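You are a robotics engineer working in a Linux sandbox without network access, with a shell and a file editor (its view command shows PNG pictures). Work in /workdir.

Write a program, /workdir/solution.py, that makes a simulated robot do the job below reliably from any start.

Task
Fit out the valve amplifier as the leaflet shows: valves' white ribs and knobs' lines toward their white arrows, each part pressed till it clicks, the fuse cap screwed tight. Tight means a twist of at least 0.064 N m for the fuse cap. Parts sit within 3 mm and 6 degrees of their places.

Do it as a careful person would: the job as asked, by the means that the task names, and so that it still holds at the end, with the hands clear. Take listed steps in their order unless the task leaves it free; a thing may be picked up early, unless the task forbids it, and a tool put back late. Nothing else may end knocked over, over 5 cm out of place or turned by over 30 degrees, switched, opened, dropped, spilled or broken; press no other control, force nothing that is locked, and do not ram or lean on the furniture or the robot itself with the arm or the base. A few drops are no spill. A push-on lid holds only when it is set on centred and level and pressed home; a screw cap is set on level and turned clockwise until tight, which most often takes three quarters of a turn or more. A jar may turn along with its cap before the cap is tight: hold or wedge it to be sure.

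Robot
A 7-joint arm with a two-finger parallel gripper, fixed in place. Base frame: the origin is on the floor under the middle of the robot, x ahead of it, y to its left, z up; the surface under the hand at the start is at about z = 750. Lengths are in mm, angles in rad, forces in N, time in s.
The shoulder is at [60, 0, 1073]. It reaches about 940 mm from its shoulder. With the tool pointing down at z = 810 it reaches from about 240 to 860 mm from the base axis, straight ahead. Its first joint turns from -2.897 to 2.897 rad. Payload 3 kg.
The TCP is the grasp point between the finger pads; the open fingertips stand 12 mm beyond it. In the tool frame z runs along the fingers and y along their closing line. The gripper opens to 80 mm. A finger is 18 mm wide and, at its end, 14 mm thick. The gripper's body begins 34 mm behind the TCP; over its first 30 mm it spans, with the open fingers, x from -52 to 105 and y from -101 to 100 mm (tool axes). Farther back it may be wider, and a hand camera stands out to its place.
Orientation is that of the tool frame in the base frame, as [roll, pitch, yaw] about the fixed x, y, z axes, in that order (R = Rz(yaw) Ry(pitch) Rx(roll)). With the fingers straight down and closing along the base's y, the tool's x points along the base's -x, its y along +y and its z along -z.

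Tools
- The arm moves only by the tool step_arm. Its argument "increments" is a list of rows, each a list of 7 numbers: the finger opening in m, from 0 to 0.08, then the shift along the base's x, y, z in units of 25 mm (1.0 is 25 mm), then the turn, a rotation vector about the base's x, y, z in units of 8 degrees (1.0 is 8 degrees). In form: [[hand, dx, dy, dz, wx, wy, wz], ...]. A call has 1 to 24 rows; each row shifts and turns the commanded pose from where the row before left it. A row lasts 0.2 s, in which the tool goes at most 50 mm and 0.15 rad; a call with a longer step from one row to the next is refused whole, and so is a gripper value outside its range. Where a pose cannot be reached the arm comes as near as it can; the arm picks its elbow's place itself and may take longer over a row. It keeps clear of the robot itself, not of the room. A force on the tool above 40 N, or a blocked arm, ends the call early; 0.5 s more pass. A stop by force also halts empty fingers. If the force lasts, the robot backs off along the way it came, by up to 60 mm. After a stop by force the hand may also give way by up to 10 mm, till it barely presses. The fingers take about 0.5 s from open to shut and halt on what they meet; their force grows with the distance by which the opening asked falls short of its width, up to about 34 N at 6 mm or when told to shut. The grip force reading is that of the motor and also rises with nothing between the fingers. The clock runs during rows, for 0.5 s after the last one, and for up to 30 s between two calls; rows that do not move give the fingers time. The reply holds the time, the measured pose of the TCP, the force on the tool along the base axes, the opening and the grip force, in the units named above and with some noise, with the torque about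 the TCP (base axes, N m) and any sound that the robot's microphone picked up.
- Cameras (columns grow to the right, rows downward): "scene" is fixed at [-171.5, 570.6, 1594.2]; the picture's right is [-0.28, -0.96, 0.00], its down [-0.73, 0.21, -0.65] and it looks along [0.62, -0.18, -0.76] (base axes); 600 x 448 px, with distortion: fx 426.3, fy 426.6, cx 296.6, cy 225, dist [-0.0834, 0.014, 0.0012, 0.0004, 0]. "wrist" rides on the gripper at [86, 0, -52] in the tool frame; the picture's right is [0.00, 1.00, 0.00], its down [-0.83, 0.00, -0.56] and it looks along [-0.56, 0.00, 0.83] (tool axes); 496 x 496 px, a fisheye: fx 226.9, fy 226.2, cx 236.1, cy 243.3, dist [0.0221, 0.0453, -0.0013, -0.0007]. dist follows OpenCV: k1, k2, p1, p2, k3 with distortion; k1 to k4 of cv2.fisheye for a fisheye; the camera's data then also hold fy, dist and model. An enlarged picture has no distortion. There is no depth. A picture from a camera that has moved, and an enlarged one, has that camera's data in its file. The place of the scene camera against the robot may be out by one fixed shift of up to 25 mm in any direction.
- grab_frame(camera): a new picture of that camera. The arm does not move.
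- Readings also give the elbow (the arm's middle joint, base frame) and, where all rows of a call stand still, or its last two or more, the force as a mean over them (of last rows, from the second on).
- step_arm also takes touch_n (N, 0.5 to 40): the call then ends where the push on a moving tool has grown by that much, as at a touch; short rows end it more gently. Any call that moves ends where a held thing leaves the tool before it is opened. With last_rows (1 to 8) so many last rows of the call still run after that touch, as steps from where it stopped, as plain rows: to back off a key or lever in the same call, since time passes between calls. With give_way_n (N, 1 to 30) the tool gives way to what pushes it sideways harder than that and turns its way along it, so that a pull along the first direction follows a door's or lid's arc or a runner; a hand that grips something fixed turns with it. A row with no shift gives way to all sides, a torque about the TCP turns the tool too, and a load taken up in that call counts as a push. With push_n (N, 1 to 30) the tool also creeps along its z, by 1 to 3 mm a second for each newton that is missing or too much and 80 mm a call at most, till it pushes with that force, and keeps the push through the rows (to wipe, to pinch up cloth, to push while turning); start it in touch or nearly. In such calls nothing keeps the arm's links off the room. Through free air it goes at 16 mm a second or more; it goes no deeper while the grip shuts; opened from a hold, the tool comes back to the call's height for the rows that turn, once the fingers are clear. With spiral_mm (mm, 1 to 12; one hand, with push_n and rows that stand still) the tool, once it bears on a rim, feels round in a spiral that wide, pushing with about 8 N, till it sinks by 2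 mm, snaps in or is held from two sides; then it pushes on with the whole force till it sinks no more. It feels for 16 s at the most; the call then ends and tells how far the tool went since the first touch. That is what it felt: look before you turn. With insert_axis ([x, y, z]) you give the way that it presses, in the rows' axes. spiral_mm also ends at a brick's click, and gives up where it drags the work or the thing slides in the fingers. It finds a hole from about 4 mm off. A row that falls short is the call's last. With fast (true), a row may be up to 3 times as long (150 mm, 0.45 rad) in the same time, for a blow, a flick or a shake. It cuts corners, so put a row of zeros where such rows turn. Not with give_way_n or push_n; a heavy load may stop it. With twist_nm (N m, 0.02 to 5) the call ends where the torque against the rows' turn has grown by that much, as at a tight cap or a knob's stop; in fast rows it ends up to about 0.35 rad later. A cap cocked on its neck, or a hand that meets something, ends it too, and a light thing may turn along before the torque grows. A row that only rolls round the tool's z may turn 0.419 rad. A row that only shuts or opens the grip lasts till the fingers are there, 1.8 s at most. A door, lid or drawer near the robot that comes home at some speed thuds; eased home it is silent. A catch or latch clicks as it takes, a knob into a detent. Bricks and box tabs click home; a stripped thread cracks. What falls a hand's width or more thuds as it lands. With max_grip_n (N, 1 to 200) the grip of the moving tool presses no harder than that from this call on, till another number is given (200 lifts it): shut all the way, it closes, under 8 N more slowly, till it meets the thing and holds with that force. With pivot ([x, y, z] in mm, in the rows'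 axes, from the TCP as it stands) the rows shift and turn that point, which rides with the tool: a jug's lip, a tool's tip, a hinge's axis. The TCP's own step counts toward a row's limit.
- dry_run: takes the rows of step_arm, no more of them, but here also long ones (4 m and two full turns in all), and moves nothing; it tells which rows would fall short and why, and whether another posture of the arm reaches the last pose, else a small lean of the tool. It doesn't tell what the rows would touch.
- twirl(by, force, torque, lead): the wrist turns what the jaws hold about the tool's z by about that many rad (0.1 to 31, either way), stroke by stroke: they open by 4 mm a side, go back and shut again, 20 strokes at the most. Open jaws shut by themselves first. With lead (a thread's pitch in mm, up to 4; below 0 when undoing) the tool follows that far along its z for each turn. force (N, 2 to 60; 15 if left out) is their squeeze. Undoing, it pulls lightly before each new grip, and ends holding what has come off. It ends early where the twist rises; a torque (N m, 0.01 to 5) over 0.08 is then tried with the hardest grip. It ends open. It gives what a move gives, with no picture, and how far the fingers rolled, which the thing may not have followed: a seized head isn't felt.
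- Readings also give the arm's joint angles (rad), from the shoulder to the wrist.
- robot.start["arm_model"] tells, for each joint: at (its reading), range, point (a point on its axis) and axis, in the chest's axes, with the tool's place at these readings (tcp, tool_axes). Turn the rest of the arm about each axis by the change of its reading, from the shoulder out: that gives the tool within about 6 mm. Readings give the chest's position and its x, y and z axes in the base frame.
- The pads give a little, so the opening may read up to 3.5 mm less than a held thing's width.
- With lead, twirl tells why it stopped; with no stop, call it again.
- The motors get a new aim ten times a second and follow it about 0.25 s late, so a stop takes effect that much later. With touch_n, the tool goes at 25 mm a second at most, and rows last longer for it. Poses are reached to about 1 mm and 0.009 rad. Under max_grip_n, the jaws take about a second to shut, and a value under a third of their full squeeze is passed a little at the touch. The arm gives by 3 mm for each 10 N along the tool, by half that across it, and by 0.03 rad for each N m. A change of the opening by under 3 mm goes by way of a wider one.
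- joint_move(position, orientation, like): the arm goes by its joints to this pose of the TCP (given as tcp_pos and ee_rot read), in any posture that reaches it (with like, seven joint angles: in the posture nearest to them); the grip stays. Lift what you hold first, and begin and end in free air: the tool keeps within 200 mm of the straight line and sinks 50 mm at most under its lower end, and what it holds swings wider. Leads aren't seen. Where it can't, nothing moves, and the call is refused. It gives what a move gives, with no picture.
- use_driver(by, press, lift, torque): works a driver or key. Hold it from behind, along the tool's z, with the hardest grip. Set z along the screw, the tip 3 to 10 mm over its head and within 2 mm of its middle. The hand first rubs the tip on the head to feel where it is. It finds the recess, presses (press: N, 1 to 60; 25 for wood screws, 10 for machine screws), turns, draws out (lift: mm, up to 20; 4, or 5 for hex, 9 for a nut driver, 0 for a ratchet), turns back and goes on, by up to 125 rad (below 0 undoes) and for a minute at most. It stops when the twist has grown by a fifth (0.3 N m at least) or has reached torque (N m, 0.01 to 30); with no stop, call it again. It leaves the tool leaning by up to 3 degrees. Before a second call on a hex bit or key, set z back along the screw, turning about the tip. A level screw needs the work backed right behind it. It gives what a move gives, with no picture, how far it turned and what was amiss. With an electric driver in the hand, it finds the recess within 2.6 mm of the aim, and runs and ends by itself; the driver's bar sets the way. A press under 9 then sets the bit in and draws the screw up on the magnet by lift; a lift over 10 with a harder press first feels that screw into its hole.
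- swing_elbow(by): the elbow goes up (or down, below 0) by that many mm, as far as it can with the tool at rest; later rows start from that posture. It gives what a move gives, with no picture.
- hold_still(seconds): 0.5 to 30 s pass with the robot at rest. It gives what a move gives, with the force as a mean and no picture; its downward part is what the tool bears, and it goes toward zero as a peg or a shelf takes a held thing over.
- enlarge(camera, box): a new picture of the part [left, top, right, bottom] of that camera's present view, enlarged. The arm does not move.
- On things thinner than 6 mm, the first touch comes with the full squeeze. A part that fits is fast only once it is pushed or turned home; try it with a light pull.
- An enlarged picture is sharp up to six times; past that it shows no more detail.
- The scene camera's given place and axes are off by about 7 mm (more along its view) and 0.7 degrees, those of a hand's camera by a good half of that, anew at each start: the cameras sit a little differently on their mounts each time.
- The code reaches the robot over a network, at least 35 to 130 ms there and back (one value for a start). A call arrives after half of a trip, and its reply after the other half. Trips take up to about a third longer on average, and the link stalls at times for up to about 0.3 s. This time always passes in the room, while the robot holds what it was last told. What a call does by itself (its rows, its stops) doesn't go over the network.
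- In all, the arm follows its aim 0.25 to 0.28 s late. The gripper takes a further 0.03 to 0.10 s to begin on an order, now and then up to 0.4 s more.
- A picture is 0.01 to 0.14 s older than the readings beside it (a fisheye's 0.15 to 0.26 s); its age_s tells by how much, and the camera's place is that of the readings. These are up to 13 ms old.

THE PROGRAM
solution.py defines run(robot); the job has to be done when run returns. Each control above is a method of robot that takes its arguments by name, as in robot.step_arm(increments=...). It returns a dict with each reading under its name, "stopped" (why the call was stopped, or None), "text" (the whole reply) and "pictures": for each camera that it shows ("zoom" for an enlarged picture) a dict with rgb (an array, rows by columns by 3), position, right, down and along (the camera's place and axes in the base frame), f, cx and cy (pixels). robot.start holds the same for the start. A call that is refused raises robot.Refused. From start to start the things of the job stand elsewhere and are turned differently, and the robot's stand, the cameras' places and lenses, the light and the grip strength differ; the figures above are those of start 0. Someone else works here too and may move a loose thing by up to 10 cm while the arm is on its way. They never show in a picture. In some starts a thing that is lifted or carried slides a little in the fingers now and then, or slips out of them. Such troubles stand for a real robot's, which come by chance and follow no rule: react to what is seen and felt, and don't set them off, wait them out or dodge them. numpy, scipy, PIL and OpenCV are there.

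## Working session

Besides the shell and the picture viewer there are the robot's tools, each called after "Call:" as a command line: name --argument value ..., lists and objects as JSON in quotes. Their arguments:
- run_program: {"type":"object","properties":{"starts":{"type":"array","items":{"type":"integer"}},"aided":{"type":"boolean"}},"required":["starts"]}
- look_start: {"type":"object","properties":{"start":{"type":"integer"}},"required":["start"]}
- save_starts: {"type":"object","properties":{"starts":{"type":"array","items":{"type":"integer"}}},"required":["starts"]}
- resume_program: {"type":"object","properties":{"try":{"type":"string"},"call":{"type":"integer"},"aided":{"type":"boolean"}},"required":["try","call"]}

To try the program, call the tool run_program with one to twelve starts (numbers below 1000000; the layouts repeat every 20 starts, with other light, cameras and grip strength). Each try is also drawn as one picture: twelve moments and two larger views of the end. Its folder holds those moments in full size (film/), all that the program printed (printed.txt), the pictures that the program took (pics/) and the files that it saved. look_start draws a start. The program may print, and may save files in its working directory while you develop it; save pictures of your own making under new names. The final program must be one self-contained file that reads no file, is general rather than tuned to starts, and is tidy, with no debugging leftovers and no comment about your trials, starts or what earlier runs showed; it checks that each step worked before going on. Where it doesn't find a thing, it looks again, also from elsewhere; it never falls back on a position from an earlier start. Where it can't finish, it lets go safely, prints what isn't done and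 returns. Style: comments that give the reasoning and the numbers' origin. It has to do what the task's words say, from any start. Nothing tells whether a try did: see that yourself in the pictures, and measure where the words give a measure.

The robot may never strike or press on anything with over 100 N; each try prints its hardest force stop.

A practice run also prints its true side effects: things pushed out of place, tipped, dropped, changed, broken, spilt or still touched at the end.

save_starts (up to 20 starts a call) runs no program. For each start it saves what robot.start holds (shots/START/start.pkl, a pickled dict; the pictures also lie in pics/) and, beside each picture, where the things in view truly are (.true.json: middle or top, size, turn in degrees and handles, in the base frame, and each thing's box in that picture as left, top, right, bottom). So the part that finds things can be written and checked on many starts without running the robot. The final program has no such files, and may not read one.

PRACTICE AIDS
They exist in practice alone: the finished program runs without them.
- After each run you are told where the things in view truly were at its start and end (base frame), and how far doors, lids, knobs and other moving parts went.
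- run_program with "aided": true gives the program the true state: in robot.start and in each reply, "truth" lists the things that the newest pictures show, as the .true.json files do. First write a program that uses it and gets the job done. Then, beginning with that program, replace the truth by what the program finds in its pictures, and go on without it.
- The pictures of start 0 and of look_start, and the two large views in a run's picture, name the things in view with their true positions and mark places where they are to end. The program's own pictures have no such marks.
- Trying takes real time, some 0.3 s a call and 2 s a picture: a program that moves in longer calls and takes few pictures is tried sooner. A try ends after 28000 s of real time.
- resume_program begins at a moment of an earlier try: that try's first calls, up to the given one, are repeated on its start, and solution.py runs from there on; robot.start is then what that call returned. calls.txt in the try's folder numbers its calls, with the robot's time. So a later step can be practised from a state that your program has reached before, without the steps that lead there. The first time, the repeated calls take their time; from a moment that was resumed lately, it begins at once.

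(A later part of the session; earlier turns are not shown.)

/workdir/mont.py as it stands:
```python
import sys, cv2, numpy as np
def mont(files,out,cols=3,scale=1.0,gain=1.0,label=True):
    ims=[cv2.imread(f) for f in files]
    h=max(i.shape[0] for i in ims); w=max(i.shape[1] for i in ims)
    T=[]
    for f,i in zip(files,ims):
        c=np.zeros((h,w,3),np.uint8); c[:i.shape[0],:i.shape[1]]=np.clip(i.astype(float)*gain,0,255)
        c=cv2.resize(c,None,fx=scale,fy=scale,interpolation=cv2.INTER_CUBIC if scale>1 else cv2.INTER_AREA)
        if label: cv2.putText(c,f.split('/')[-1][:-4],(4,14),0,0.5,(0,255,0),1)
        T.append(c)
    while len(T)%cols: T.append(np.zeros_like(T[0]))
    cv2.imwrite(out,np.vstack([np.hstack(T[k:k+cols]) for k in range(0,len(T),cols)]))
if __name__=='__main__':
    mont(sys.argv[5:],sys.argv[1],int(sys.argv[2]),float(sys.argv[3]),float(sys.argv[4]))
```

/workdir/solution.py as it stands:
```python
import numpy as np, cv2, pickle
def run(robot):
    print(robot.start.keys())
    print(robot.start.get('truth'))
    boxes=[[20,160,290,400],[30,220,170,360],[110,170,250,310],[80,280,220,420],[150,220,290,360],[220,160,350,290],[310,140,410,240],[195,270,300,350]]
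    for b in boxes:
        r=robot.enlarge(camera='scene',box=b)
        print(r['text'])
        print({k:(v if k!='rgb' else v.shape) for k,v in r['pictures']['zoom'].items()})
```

View /tmp/a.png

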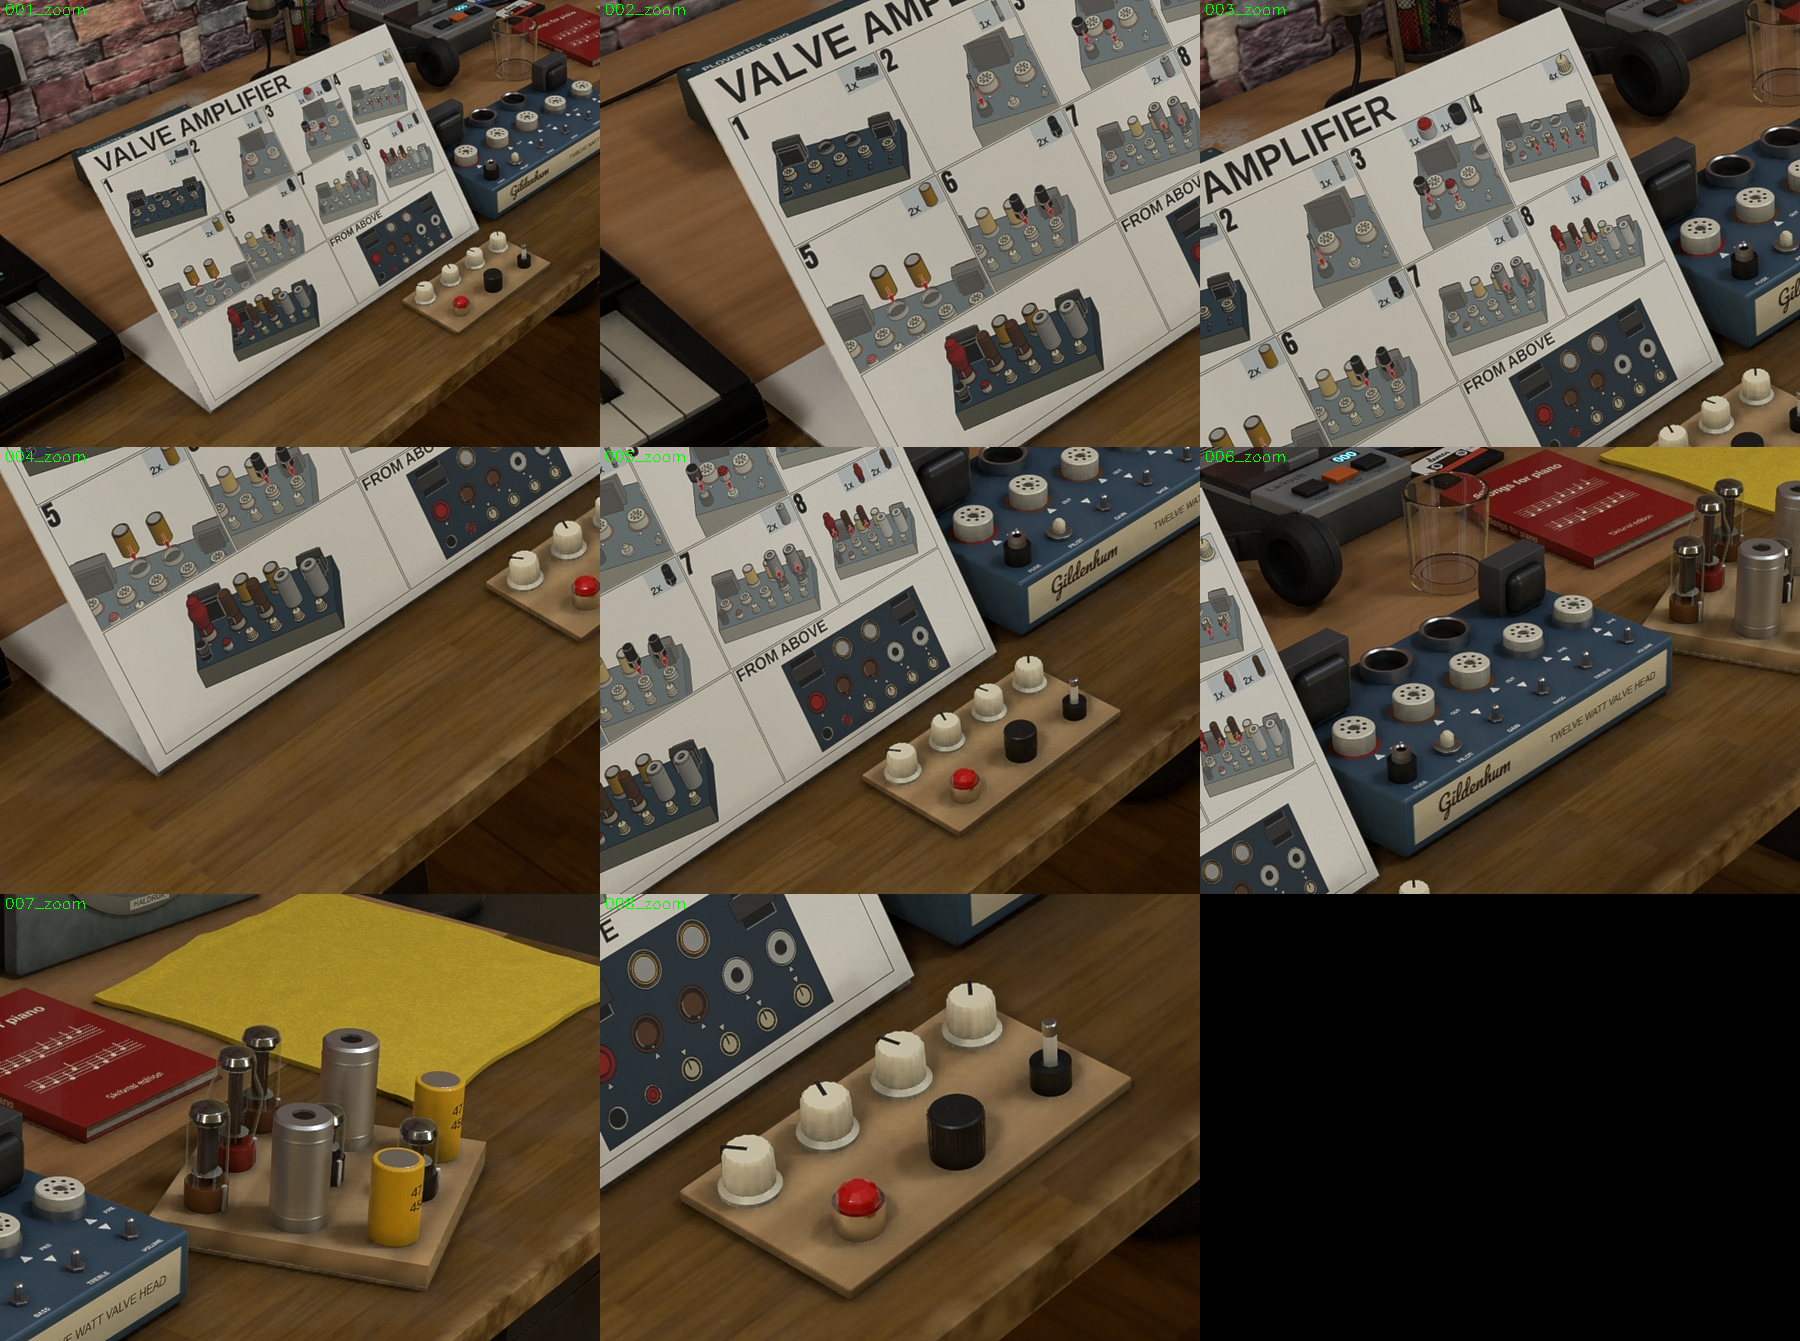

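```bash
cd /workdir; cat > base.py <<'E'
import numpy as np, cv2, pickle, time
from scipy.spatial.transform import Rotation as Rot
def rpy(r): return Rot.from_euler('xyz',r).as_matrix()
def down(a,tilt=0):
    # tool down, tool x pointing to angle a+180 (a: the camera's looking heading)
    return Rot.from_euler('z',a,degrees=True).as_matrix()@Rot.from_euler('y',-tilt,degrees=True).as_matrix()@np.diag([-1.,1,-1])
class Arm:
    def __init__(s,robot):
        s.r=robot; s.last=robot.start; s.p=np.array(s.last['tcp_pos']); s.R=rpy(s.last['ee_rot']); s.g=0.08; s.log=[]
    def go(s,p,R=None,g=None,step=45,still=1,**kw):
        if R is None: R=s.R
        if g is not None: s.g=g
        p=np.array(p,float); d=p-s.p; w=Rot.from_matrix(R@s.R.T).as_rotvec()
        n=max(1,int(np.ceil(max(np.linalg.norm(d)/step,np.linalg.norm(w)/0.14))))
        rows=[[s.g,*(d/n/25),*(np.degrees(w)/n/8)]]*n+[[s.g,0,0,0,0,0,0]]*still
        for k in range(0,len(rows),24):
            t=time.time()
            s.last=s.r.step_arm(increments=[[float(x) for x in r] for r in rows[k:k+24]],**kw)
        s.p=p;s.R=R
        print('go',np.round(p,1),'->',s.last['tcp_pos'],s.last['ee_rot'],s.last['contact_force'],s.last['stopped'],list(s.last.get('pictures',{})),round(time.time()-t,2))
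        return s.last
    def zoom(s,box):
        t=time.time()
        r=s.r.enlarge(camera='wrist',box=[int(b) for b in box]); print(r['text'],r['pictures']['zoom']['rgb'].shape,r['pictures']['zoom']['f'],round(time.time()-t,2))
        return r['pictures']['zoom']
E
cat base.py > solution.py; cat >> solution.py <<'E'
def run(robot):
    A=Arm(robot)
    T=robot.start['truth']
    ch=[t for t in T if t['name'].startswith('amp')][0]
    a=np.radians(ch['yaw']); u=np.array([np.cos(a),np.sin(a),0]); v=np.array([-np.sin(a),np.cos(a),0]); c=np.array(ch['centre']); c[2]=0
    P=lambda x,y,z: c+u*x+v*y+np.array([0,0,z])
    h=ch['yaw']+90
    r=A.go(P(-380,-190,1000),down(h,20))
    print(r['text'])
    for b in [[100,80,400,380],[100,100,250,250],[230,100,380,250],[100,220,250,370],[230,220,380,370]]:
        A.zoom(b)
    A.go(P(-330,-140,1000),down(h))
    A.go(P(-330,-140,880),down(h))
    A.zoom([100,80,400,380])
    A.go(P(-330,-140,1000),down(h))
    A.go(P(0,0,1000),down(h))
    A.zoom([80,30,400,350])
    A.go(P(0,40,960),down(h,-15))
    A.zoom([50,30,430,410])
    A.go(P(330,0,1000),down(h))
    A.zoom([80,30,400,350])
E
```

```text
(no output)
```

Call:
run_program --starts '[1]' --aided true

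```text
start 1: the program ran to its end; ended at 16 s after 16 calls; force stops 0; side effects: none; picture: runs/003_start1/film.png
truly, at the start (base frame, mm): amplifier chassis middle [612.0, 398.0, 805.0], turned -46.0 degrees; fuse middle [336.0, 419.0, 772.0], turned -45.0 degrees; rectifier valve middle [814.0, 168.0, 807.0], turned -1.0 degrees; output valve middle [756.0, 196.0, 801.0], turned -46.0 degrees; output valve middle [871.0, 139.0, 801.0], turned 9.0 degrees; preamp valve middle [785.0, 110.0, 790.0], turned -56.0 degrees; preamp valve middle [757.0, 53.0, 790.0], turned -11.0 degrees; valve shield middle [728.0, 139.0, 809.0], turned -26.0 degrees; capacitor middle [700.0, 82.0, 798.0], turned -26.0 degrees; valve shield middle [843.0, 82.0, 809.0], turned -26.0 degrees; capacitor middle [814.0, 25.0, 798.0], turned -26.0 degrees; pointer knob middle [282.0, 544.0, 766.0], turned -15.0 degrees; pointer knob middle [313.0, 513.0, 766.0], turned -70.0 degrees; pointer knob middle [344.0, 482.0, 766.0], turned -35.0 degrees; pointer knob middle [376.0, 451.0, 766.0], turned -90.0 degrees; lamp jewel middle [254.0, 500.0, 766.0], turned -45.0 degrees
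truly, at the end (base frame, mm): amplifier chassis middle [612.0, 398.0, 805.0], turned -46.0 degrees; fuse middle [336.0, 419.0, 772.0], turned -45.0 degrees; rectifier valve middle [814.0, 168.0, 807.0], turned -1.0 degrees; output valve middle [756.0, 196.0, 801.0], turned -46.0 degrees; output valve middle [871.0, 139.0, 801.0], turned 9.0 degrees; preamp valve middle [785.0, 110.0, 790.0], turned -56.0 degrees; preamp valve middle [757.0, 53.0, 790.0], turned -11.0 degrees; valve shield middle [728.0, 139.0, 809.0], turned -26.0 degrees; capacitor middle [700.0, 82.0, 798.0], turned -26.0 degrees; valve shield middle [843.0, 82.0, 809.0], turned -26.0 degrees; capacitor middle [814.0, 25.0, 798.0], turned -26.0 degrees; pointer knob middle [282.0, 544.0, 766.0], turned -15.0 degrees; pointer knob middle [313.0, 513.0, 766.0], turned -70.0 degrees; pointer knob middle [344.0, 482.0, 766.0], turned -35.0 degrees; pointer knob middle [376.0, 451.0, 766.0], turned -90.0 degrees; lamp jewel middle [254.0, 500.0, 766.0], turned -45.0 degrees
go [ 211.4  539.4 1000. ] -> [212.6, 538.8, 1001.5] [-3.14, 0.351, -2.376] [-0.1, -0.3, 0.1] None [] 2.48
t: 4.2
tcp_pos: [212.6, 538.8, 1001.5]
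ee_rot: [-3.14, 0.351, -2.376]
contact_force: [-0.1, -0.3, 0.1]
wrist_torque: [0.02, 0.02, 0.0]
opening: 79.9
gripper_force: 0.0
joint angles: [0.312, 0.03, 1.0, 2.334, -0.415, 0.525, 0.874]
elbow: [90.7, 84.1, 1387.6]
joints allow a turn about the tool's z of: [1.222, -4.887]
chest position: [-0.1, 0.1, 1073.0]
chest axes: [[1.0, 0.0, 0.0], [0.0, 1.0, 0.0], [0.0, 0.0, 1.0]]
1.20 times; it has an f, cx and cy of its own (496, 496, 3) 271.2 1.61
2.59 times; it has an f, cx and cy of its own (496, 496, 3) 587.4 0.88
2.55 times; it has an f, cx and cy of its own (496, 496, 3) 579.0 0.7
2.69 times; it has an f, cx and cy of its own (496, 496, 3) 609.8 0.72
2.64 times; it has an f, cx and cy of its own (496, 496, 3) 598.1 0.71
go [ 282.1  538.1 1000. ] -> [283.6, 537.7, 1000.1] [-3.138, 0.002, -2.372] [0.4, 0.4, 0.2] None [] 1.12
go [282.1 538.1 880. ] -> [282.0, 537.9, 880.2] [-3.138, 0.002, -2.372] [-0.2, -0.2, -0.3] None [] 1.43
1.20 times; it has an f, cx and cy of its own (496, 496, 3) 271.2 1.12
go [ 282.1  538.1 1000. ] -> [281.6, 538.2, 1000.6] [-3.138, 0.004, -2.37] [-0.8, 0.4, 0.1] None [] 0.87
go [ 612.  398. 1000.] -> [615.4, 396.2, 1000.1] [-3.138, 0.002, -2.372] [0.6, 0.5, -0.4] None [] 1.48
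0.96 times; it has an f, cx and cy of its own (496, 496, 3) 218.6 1.77
go [640.8 425.8 960. ] -> [643.3, 425.9, 961.3] [-3.14, -0.258, -2.374] [0.8, -1.2, 1.6] None [] 0.8
0.51 times; it has an f, cx and cy of its own (496, 496, 3) 115.6 1.17
go [ 841.2  160.6 1000. ] -> [836.1, 167.6, 998.1] [-3.14, -0.004, -2.373] [0.1, -0.3, 0.1] None [] 1.73
0.96 times; it has an f, cx and cy of its own (496, 496, 3) 218.6 1.38
```

```bash
cd /workdir; ls runs/003_start1/pics/*.png;  python3 mont.py /tmp/a.png 4 1 1.3 runs/003_start1/pics/*_zoom.png
```

```text
runs/003_start1/pics/000_scene.png
runs/003_start1/pics/000_wrist.png
runs/003_start1/pics/002_zoom.png
runs/003_start1/pics/003_zoom.png
runs/003_start1/pics/004_zoom.png
runs/003_start1/pics/005_zoom.png
runs/003_start1/pics/006_zoom.png
runs/003_start1/pics/010_zoom.png
runs/003_start1/pics/014_zoom.png
runs/003_start1/pics/016_zoom.png
runs/003_start1/pics/018_zoom.png
```

View /tmp/a.png

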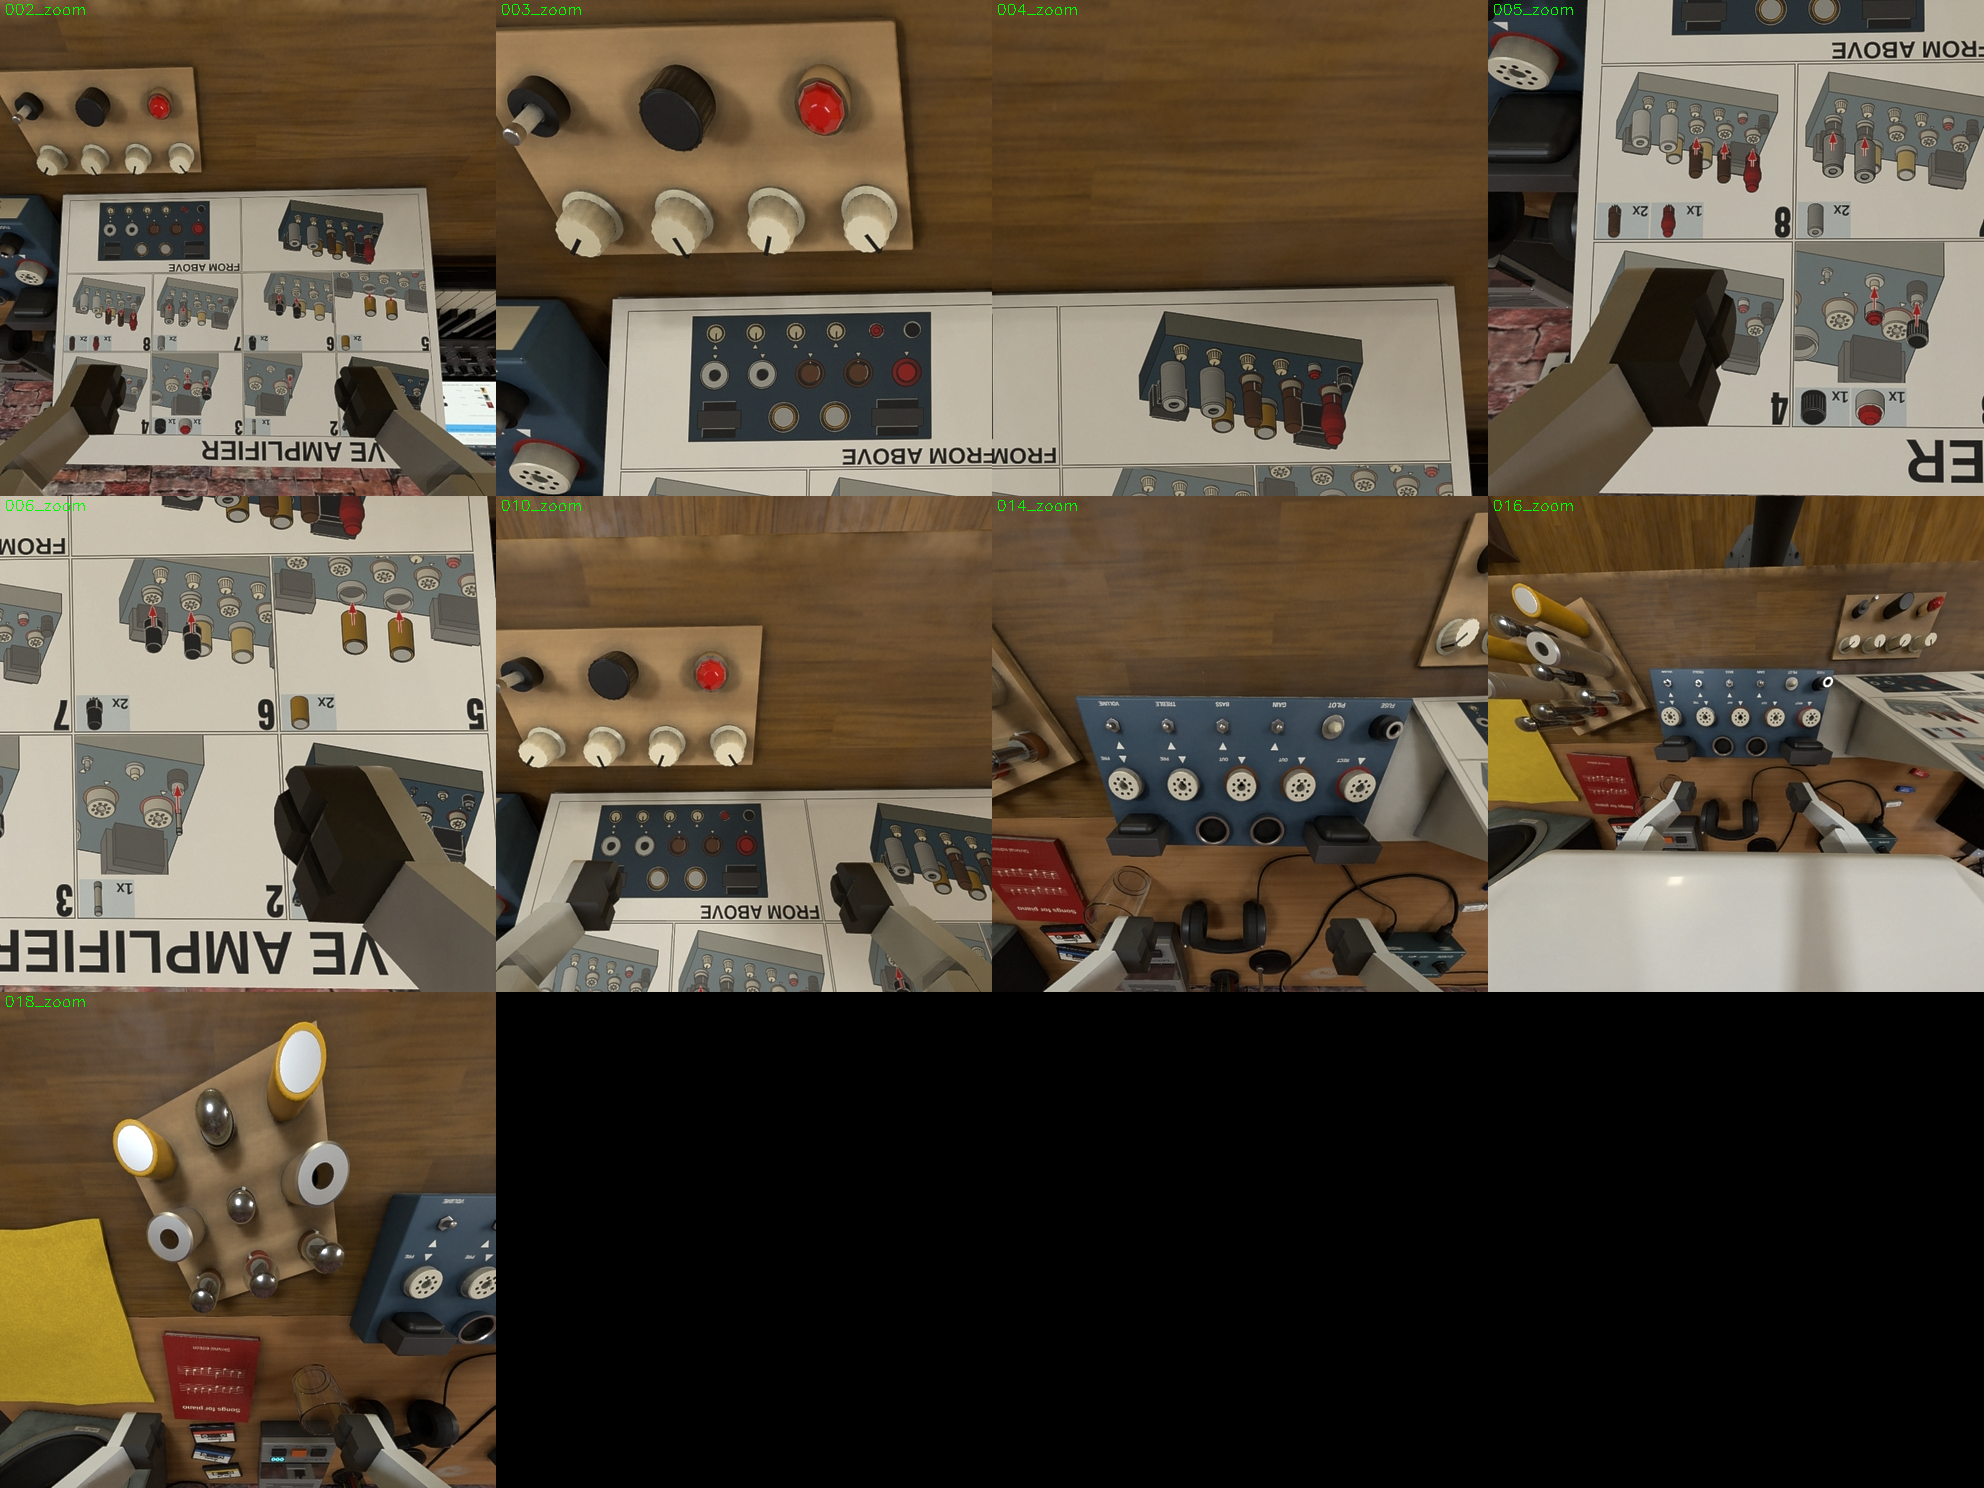

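```bash
cd /workdir; python3 - <<'E'
import json,pickle,numpy as np
np.set_printoptions(precision=1,suppress=True,linewidth=200)
for i in range(20):
    T={}
    for c in ('scene','wrist'):
        for t in json.load(open(f'/workdir/shots/{i}/pics/000_{c}.true.json'))['things']:
            T[(t['name'],tuple(t['centre']))]=t
    T=list(T.values())
    ch=[t for t in T if t['name'].startswith('amp')][0]
    a=np.radians(ch['yaw']); R=np.array([[np.cos(a),np.sin(a)],[-np.sin(a),np.cos(a)]]); c=np.array(ch['centre'][:2])
    s=f"{i} n={len(T)} ch{c} {ch['yaw']} "
    for n in ('rectifier valve','output valve','preamp valve','valve shield','capacitor','lamp jewel','fuse cap','fuse'):
        for t in T:
            if t['name']==n:
                p=np.array(t['centre'][:2]); 
                if n in('rectifier valve','lamp jewel','fuse cap'): s+=f" {n[:3]} {R@(p-c)} y{t['yaw']-ch['yaw']:.0f}"
                if n in('rectifier valve','output valve','valve shield'): s+=f" r{np.hypot(p[0]-60,p[1]):.0f}"
    print(s)
    if i==3: print([t for t in T if t['name']=='fuse cap'])
E
cat >> base.py <<'E'
    def cam(s):
        R=rpy(s.last['ee_rot']); p=np.array(s.last['tcp_pos'])
        w=s.r.start['pictures']['wrist']; R0=rpy(s.r.start['ee_rot']); p0=np.array(s.r.start['tcp_pos'])
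        M=R@R0.T
        return p+M@(w['position']-p0), np.array([M@w[k] for k in('right','down','along')]), w
    def zoom_at(s,P,half):
        c,Rc,w=s.cam(); q=Rc@(np.array(P)-c); th=np.arctan2(np.hypot(q[0],q[1]),q[2]); k=w['dist']
        td=th*(1+k[0]*th**2+k[1]*th**4+k[2]*th**6+k[3]*th**8); r=np.hypot(q[0],q[1])
        x=w['cx']+w['f']*td*q[0]/r; y=w['cy']+w['fy']*td*q[1]/r
        h=max(w['f']*half/np.linalg.norm(q),8)
        return s.zoom([max(0,x-h),max(0,y-h),min(495,x+h),min(495,y+h)])
E
cat base.py > solution.py; cat >> solution.py <<'E'
def run(robot):
    A=Arm(robot)
    T=robot.start['truth']
    ch=[t for t in T if t['name'].startswith('amp')][0]
    a=np.radians(ch['yaw']); u=np.array([np.cos(a),np.sin(a),0]); v=np.array([-np.sin(a),np.cos(a),0]); c=np.array(ch['centre']); c[2]=0
    P=lambda x,y,z: c+u*x+v*y+np.array([0,0,z])
    h=ch['yaw']+90
    r=A.go(P(-100,0,1000),down(h,0),still=3)
    print(type(r),type(r['pictures']), r['pictures'].keys())
    try: print(r['pictures']['wrist']['rgb'].shape)
    except Exception as e: print('ERR',repr(e))
    A.go(P(-100,0,900),down(h,0),still=3)
    for x,y in [(-130,-55),(-85,-55),(-30,-55),(-125,0),(-60,0)]:
        A.zoom_at(P(x,y,800),30)
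    A.go(P(80,0,900),down(h,0),still=3)
    for x,y in [(75,-55),(125,-55),(65,0),(125,0),(35,55)]:
        A.zoom_at(P(x,y,800),30)
    A.zoom_at(A.p+u*42,25)
    A.go(A.p,g=0.02,still=6)
    A.zoom_at(A.p,35)
    A.go(P(80,0,960),down(h,0),still=3,g=0.08)
    A.go([700,100,930],down(h-20,20),still=3)
    for t in T:
        if 'valve' in t['name'] or 'capa' in t['name']:
            A.zoom_at(t['centre'],55)
E
```

```text
0 n=16 ch[601. 415.] -45.0  rec [304.8 -33.2] y39 r754 r709 r800 r663 r759 lam [-353.6 -171.1] y2
1 n=16 ch[612. 398.] -46.0  rec [305.8 -14.5] y45 r772 r723 r823 r682 r787 lam [-322.1 -186.7] y1
2 n=16 ch[562. 360.] -56.0  rec [347.3 114.3] y9 r803 r795 r813 r732 r751 lam [-330.2 -172.9] y3
3 n=16 ch[578. 385.] -47.0  rec [325.5  -1.4] y18 r753 r728 r783 r669 r728 lam [-373.1 -156.7] y8
[]
4 n=16 ch[571. 372.] -45.0  rec [321.  41.] y20 r786 r759 r817 r701 r764 lam [-376.9 -153.4] y3
5 n=16 ch[566. 376.] -40.0  rec [287.  -21.6] y19 r733 r704 r767 r647 r715 lam [-360.   -98.4] y-6
6 n=16 ch[561. 345.] -43.0  rec [290.3  25.9] y21 r750 r719 r784 r663 r732 lam [-362.5 -108.3] y-2
7 n=16 ch[579. 395.] -42.0  rec [324.9 -56. ] y22 r736 r701 r773 r646 r724 lam [-328.  -124.4] y-3 fus [-270.8 -128.1] y-3
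8 n=16 ch[563. 384.] -44.0  rec [311.4  10.1] y12 r755 r736 r777 r675 r720 lam [-372.3 -138.5] y9
9 n=16 ch[554. 362.] -51.0  rec [315.9  65.9] y31 r761 r727 r797 r673 r747 lam [-340.3 -151.7] y11
10 n=16 ch[592. 414.] -45.0  rec [295.6 -41. ] y43 r733 r686 r783 r643 r745 lam [-359.2 -188.1] y-4
11 n=16 ch[575. 386.] -49.0  rec [302.1  18.3] y31 r747 r713 r784 r659 r735 lam [-315.4 -172.3] y3 fus [-258.9 -169.8] y3
12 n=16 ch[551. 363.] -40.0  rec [294.3   5.5] y25 r742 r705 r781 r653 r733 lam [-330.6  -71.2] y-5
13 n=16 ch[559. 380.] -46.0  rec [291.1  56.7] y36 r771 r732 r813 r681 r768 lam [-326.4 -142.2] y-3
14 n=16 ch[569. 353.] -46.0  rec [282.4  66.5] y32 r778 r740 r818 r688 r770 lam [-351.9 -138.4] y7 fus [-295.5 -130.3] y7
15 n=16 ch[567. 359.] -39.0  rec [344.3  15. ] y5 r799 r780 r823 r718 r765 lam [-342.5  -85.6] y-9
16 n=16 ch[568. 382.] -41.0  rec [288.3 -13.1] y29 r740 r701 r781 r650 r736 lam [-332.8 -106.4] y1
17 n=16 ch[605. 396.] -48.0  rec [307.6   8.3] y31 r777 r740 r815 r688 r766 lam [-339.  -192.7] y-1
18 n=16 ch[598. 396.] -49.0  rec [318.7 -16. ] y18 r749 r726 r666 r719 lam [-329.3 -197.4] y3 fus [-273.5 -194.2] y3
19 n=16 ch[558. 365.] -46.0  rec [298.   66.7] y35 r778 r738 r821 r688 r775 lam [-352.9 -123.6] y7
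```

Call:
run_program --starts '[1]' --aided true

```text
start 1: the program ran to its end; ended at 17 s after 27 calls; force stops 0; side effects: none; picture: runs/004_start1/film.png
truly, at the start (base frame, mm): amplifier chassis middle [612.0, 398.0, 805.0], turned -46.0 degrees; fuse middle [336.0, 419.0, 772.0], turned -45.0 degrees; rectifier valve middle [814.0, 168.0, 807.0], turned -1.0 degrees; output valve middle [756.0, 196.0, 801.0], turned -46.0 degrees; output valve middle [871.0, 139.0, 801.0], turned 9.0 degrees; preamp valve middle [785.0, 110.0, 790.0], turned -56.0 degrees; preamp valve middle [757.0, 53.0, 790.0], turned -11.0 degrees; valve shield middle [728.0, 139.0, 809.0], turned -26.0 degrees; capacitor middle [700.0, 82.0, 798.0], turned -26.0 degrees; valve shield middle [843.0, 82.0, 809.0], turned -26.0 degrees; capacitor middle [814.0, 25.0, 798.0], turned -26.0 degrees; pointer knob middle [282.0, 544.0, 766.0], turned -15.0 degrees; pointer knob middle [313.0, 513.0, 766.0], turned -70.0 degrees; pointer knob middle [344.0, 482.0, 766.0], turned -35.0 degrees; pointer knob middle [376.0, 451.0, 766.0], turned -90.0 degrees; lamp jewel middle [254.0, 500.0, 766.0], turned -45.0 degrees
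truly, at the end (base frame, mm): amplifier chassis middle [612.0, 398.0, 805.0], turned -46.0 degrees; fuse middle [336.0, 419.0, 772.0], turned -45.0 degrees; rectifier valve middle [814.0, 168.0, 807.0], turned -1.0 degrees; output valve middle [756.0, 196.0, 801.0], turned -46.0 degrees; output valve middle [871.0, 139.0, 801.0], turned 9.0 degrees; preamp valve middle [785.0, 110.0, 790.0], turned -56.0 degrees; preamp valve middle [757.0, 53.0, 790.0], turned -11.0 degrees; valve shield middle [728.0, 139.0, 809.0], turned -26.0 degrees; capacitor middle [700.0, 82.0, 798.0], turned -26.0 degrees; valve shield middle [843.0, 82.0, 809.0], turned -26.0 degrees; capacitor middle [814.0, 25.0, 798.0], turned -26.0 degrees; pointer knob middle [282.0, 544.0, 766.0], turned -15.0 degrees; pointer knob middle [313.0, 513.0, 766.0], turned -70.0 degrees; pointer knob middle [344.0, 482.0, 766.0], turned -35.0 degrees; pointer knob middle [376.0, 451.0, 766.0], turned -90.0 degrees; lamp jewel middle [254.0, 500.0, 766.0], turned -45.0 degrees
go [ 542.5  469.9 1000. ] -> [541.9, 471.2, 1001.5] [3.138, 0.0, -2.377] [-0.2, -0.3, 0.0] None [] 2.65
<class 'dict'> <class 'dict'> dict_keys([])
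ERR KeyError('wrist')
go [542.5 469.9 900. ] -> [543.2, 470.7, 900.6] [3.138, 0.0, -2.377] [-0.2, 0.7, -0.2] None [] 1.24
4.56 times; it has an f, cx and cy of its own (496, 496, 3) 1033.7 1.97
4.63 times; it has an f, cx and cy of its own (496, 496, 3) 1050.1 0.82
4.37 times; it has an f, cx and cy of its own (496, 496, 3) 991.6 0.83
6.12 times; it has an f, cx and cy of its own (496, 496, 3) 1389.1 0.88
6.00 times; it has an f, cx and cy of its own (496, 496, 3) 1362.5 0.88
go [667.6 340.5 900. ] -> [668.0, 339.6, 900.7] [3.142, 0.0, -2.375] [0.5, -0.2, -0.1] None [] 1.3
4.67 times; it has an f, cx and cy of its own (496, 496, 3) 1059.8 1.14
4.55 times; it has an f, cx and cy of its own (496, 496, 3) 1032.5 0.87
6.11 times; it has an f, cx and cy of its own (496, 496, 3) 1387.1 0.89
5.96 times; it has an f, cx and cy of its own (496, 496, 3) 1352.6 0.94
7.12 times; it has an f, cx and cy of its own (496, 496, 3) 1614.6 0.88
3.37 times; it has an f, cx and cy of its own (496, 496, 3) 764.6 1.38
go [667.6 340.5 900. ] -> [668.0, 339.7, 900.7] [3.142, 0.0, -2.375] [0.2, -0.1, 0.3] None [] 1.65
2.43 times; it has an f, cx and cy of its own (496, 496, 3) 552.4 1.65
go [667.6 340.5 960. ] -> [668.3, 339.3, 959.7] [3.142, 0.0, -2.375] [0.5, -0.4, 0.4] None [] 1.02
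go [700. 100. 930.] -> [700.6, 98.8, 931.6] [-3.14, 0.347, -2.723] [0.3, 0.6, -1.0] None [] 1.63
5.17 times; it has an f, cx and cy of its own (496, 496, 3) 1174.0 1.32
4.45 times; it has an f, cx and cy of its own (496, 496, 3) 1010.0 0.98
5.84 times; it has an f, cx and cy of its own (496, 496, 3) 1325.4 1.01
4.52 times; it has an f, cx and cy of its own (496, 496, 3) 1025.7 1.04
3.53 times; it has an f, cx and cy of its own (496, 496, 3) 800.3 0.94
3.60 times; it has an f, cx and cy of its own (496, 496, 3) 817.3 0.95
2.75 times; it has an f, cx and cy of its own (496, 496, 3) 624.3 1.21
4.91 times; it has an f, cx and cy of its own (496, 496, 3) 1113.3 0.95
3.95 times; it has an f, cx and cy of its own (496, 496, 3) 897.3 0.87
```

```bash
cd /workdir; F=(runs/004_start1/pics/*_zoom.png);  python3 mont.py /tmp/a.png 4 1 1.2 ${F[@]:0:12}; python3 mont.py /tmp/b.png 4 1 1.3 ${F[@]:12:8}
```

```text
(no output)
```

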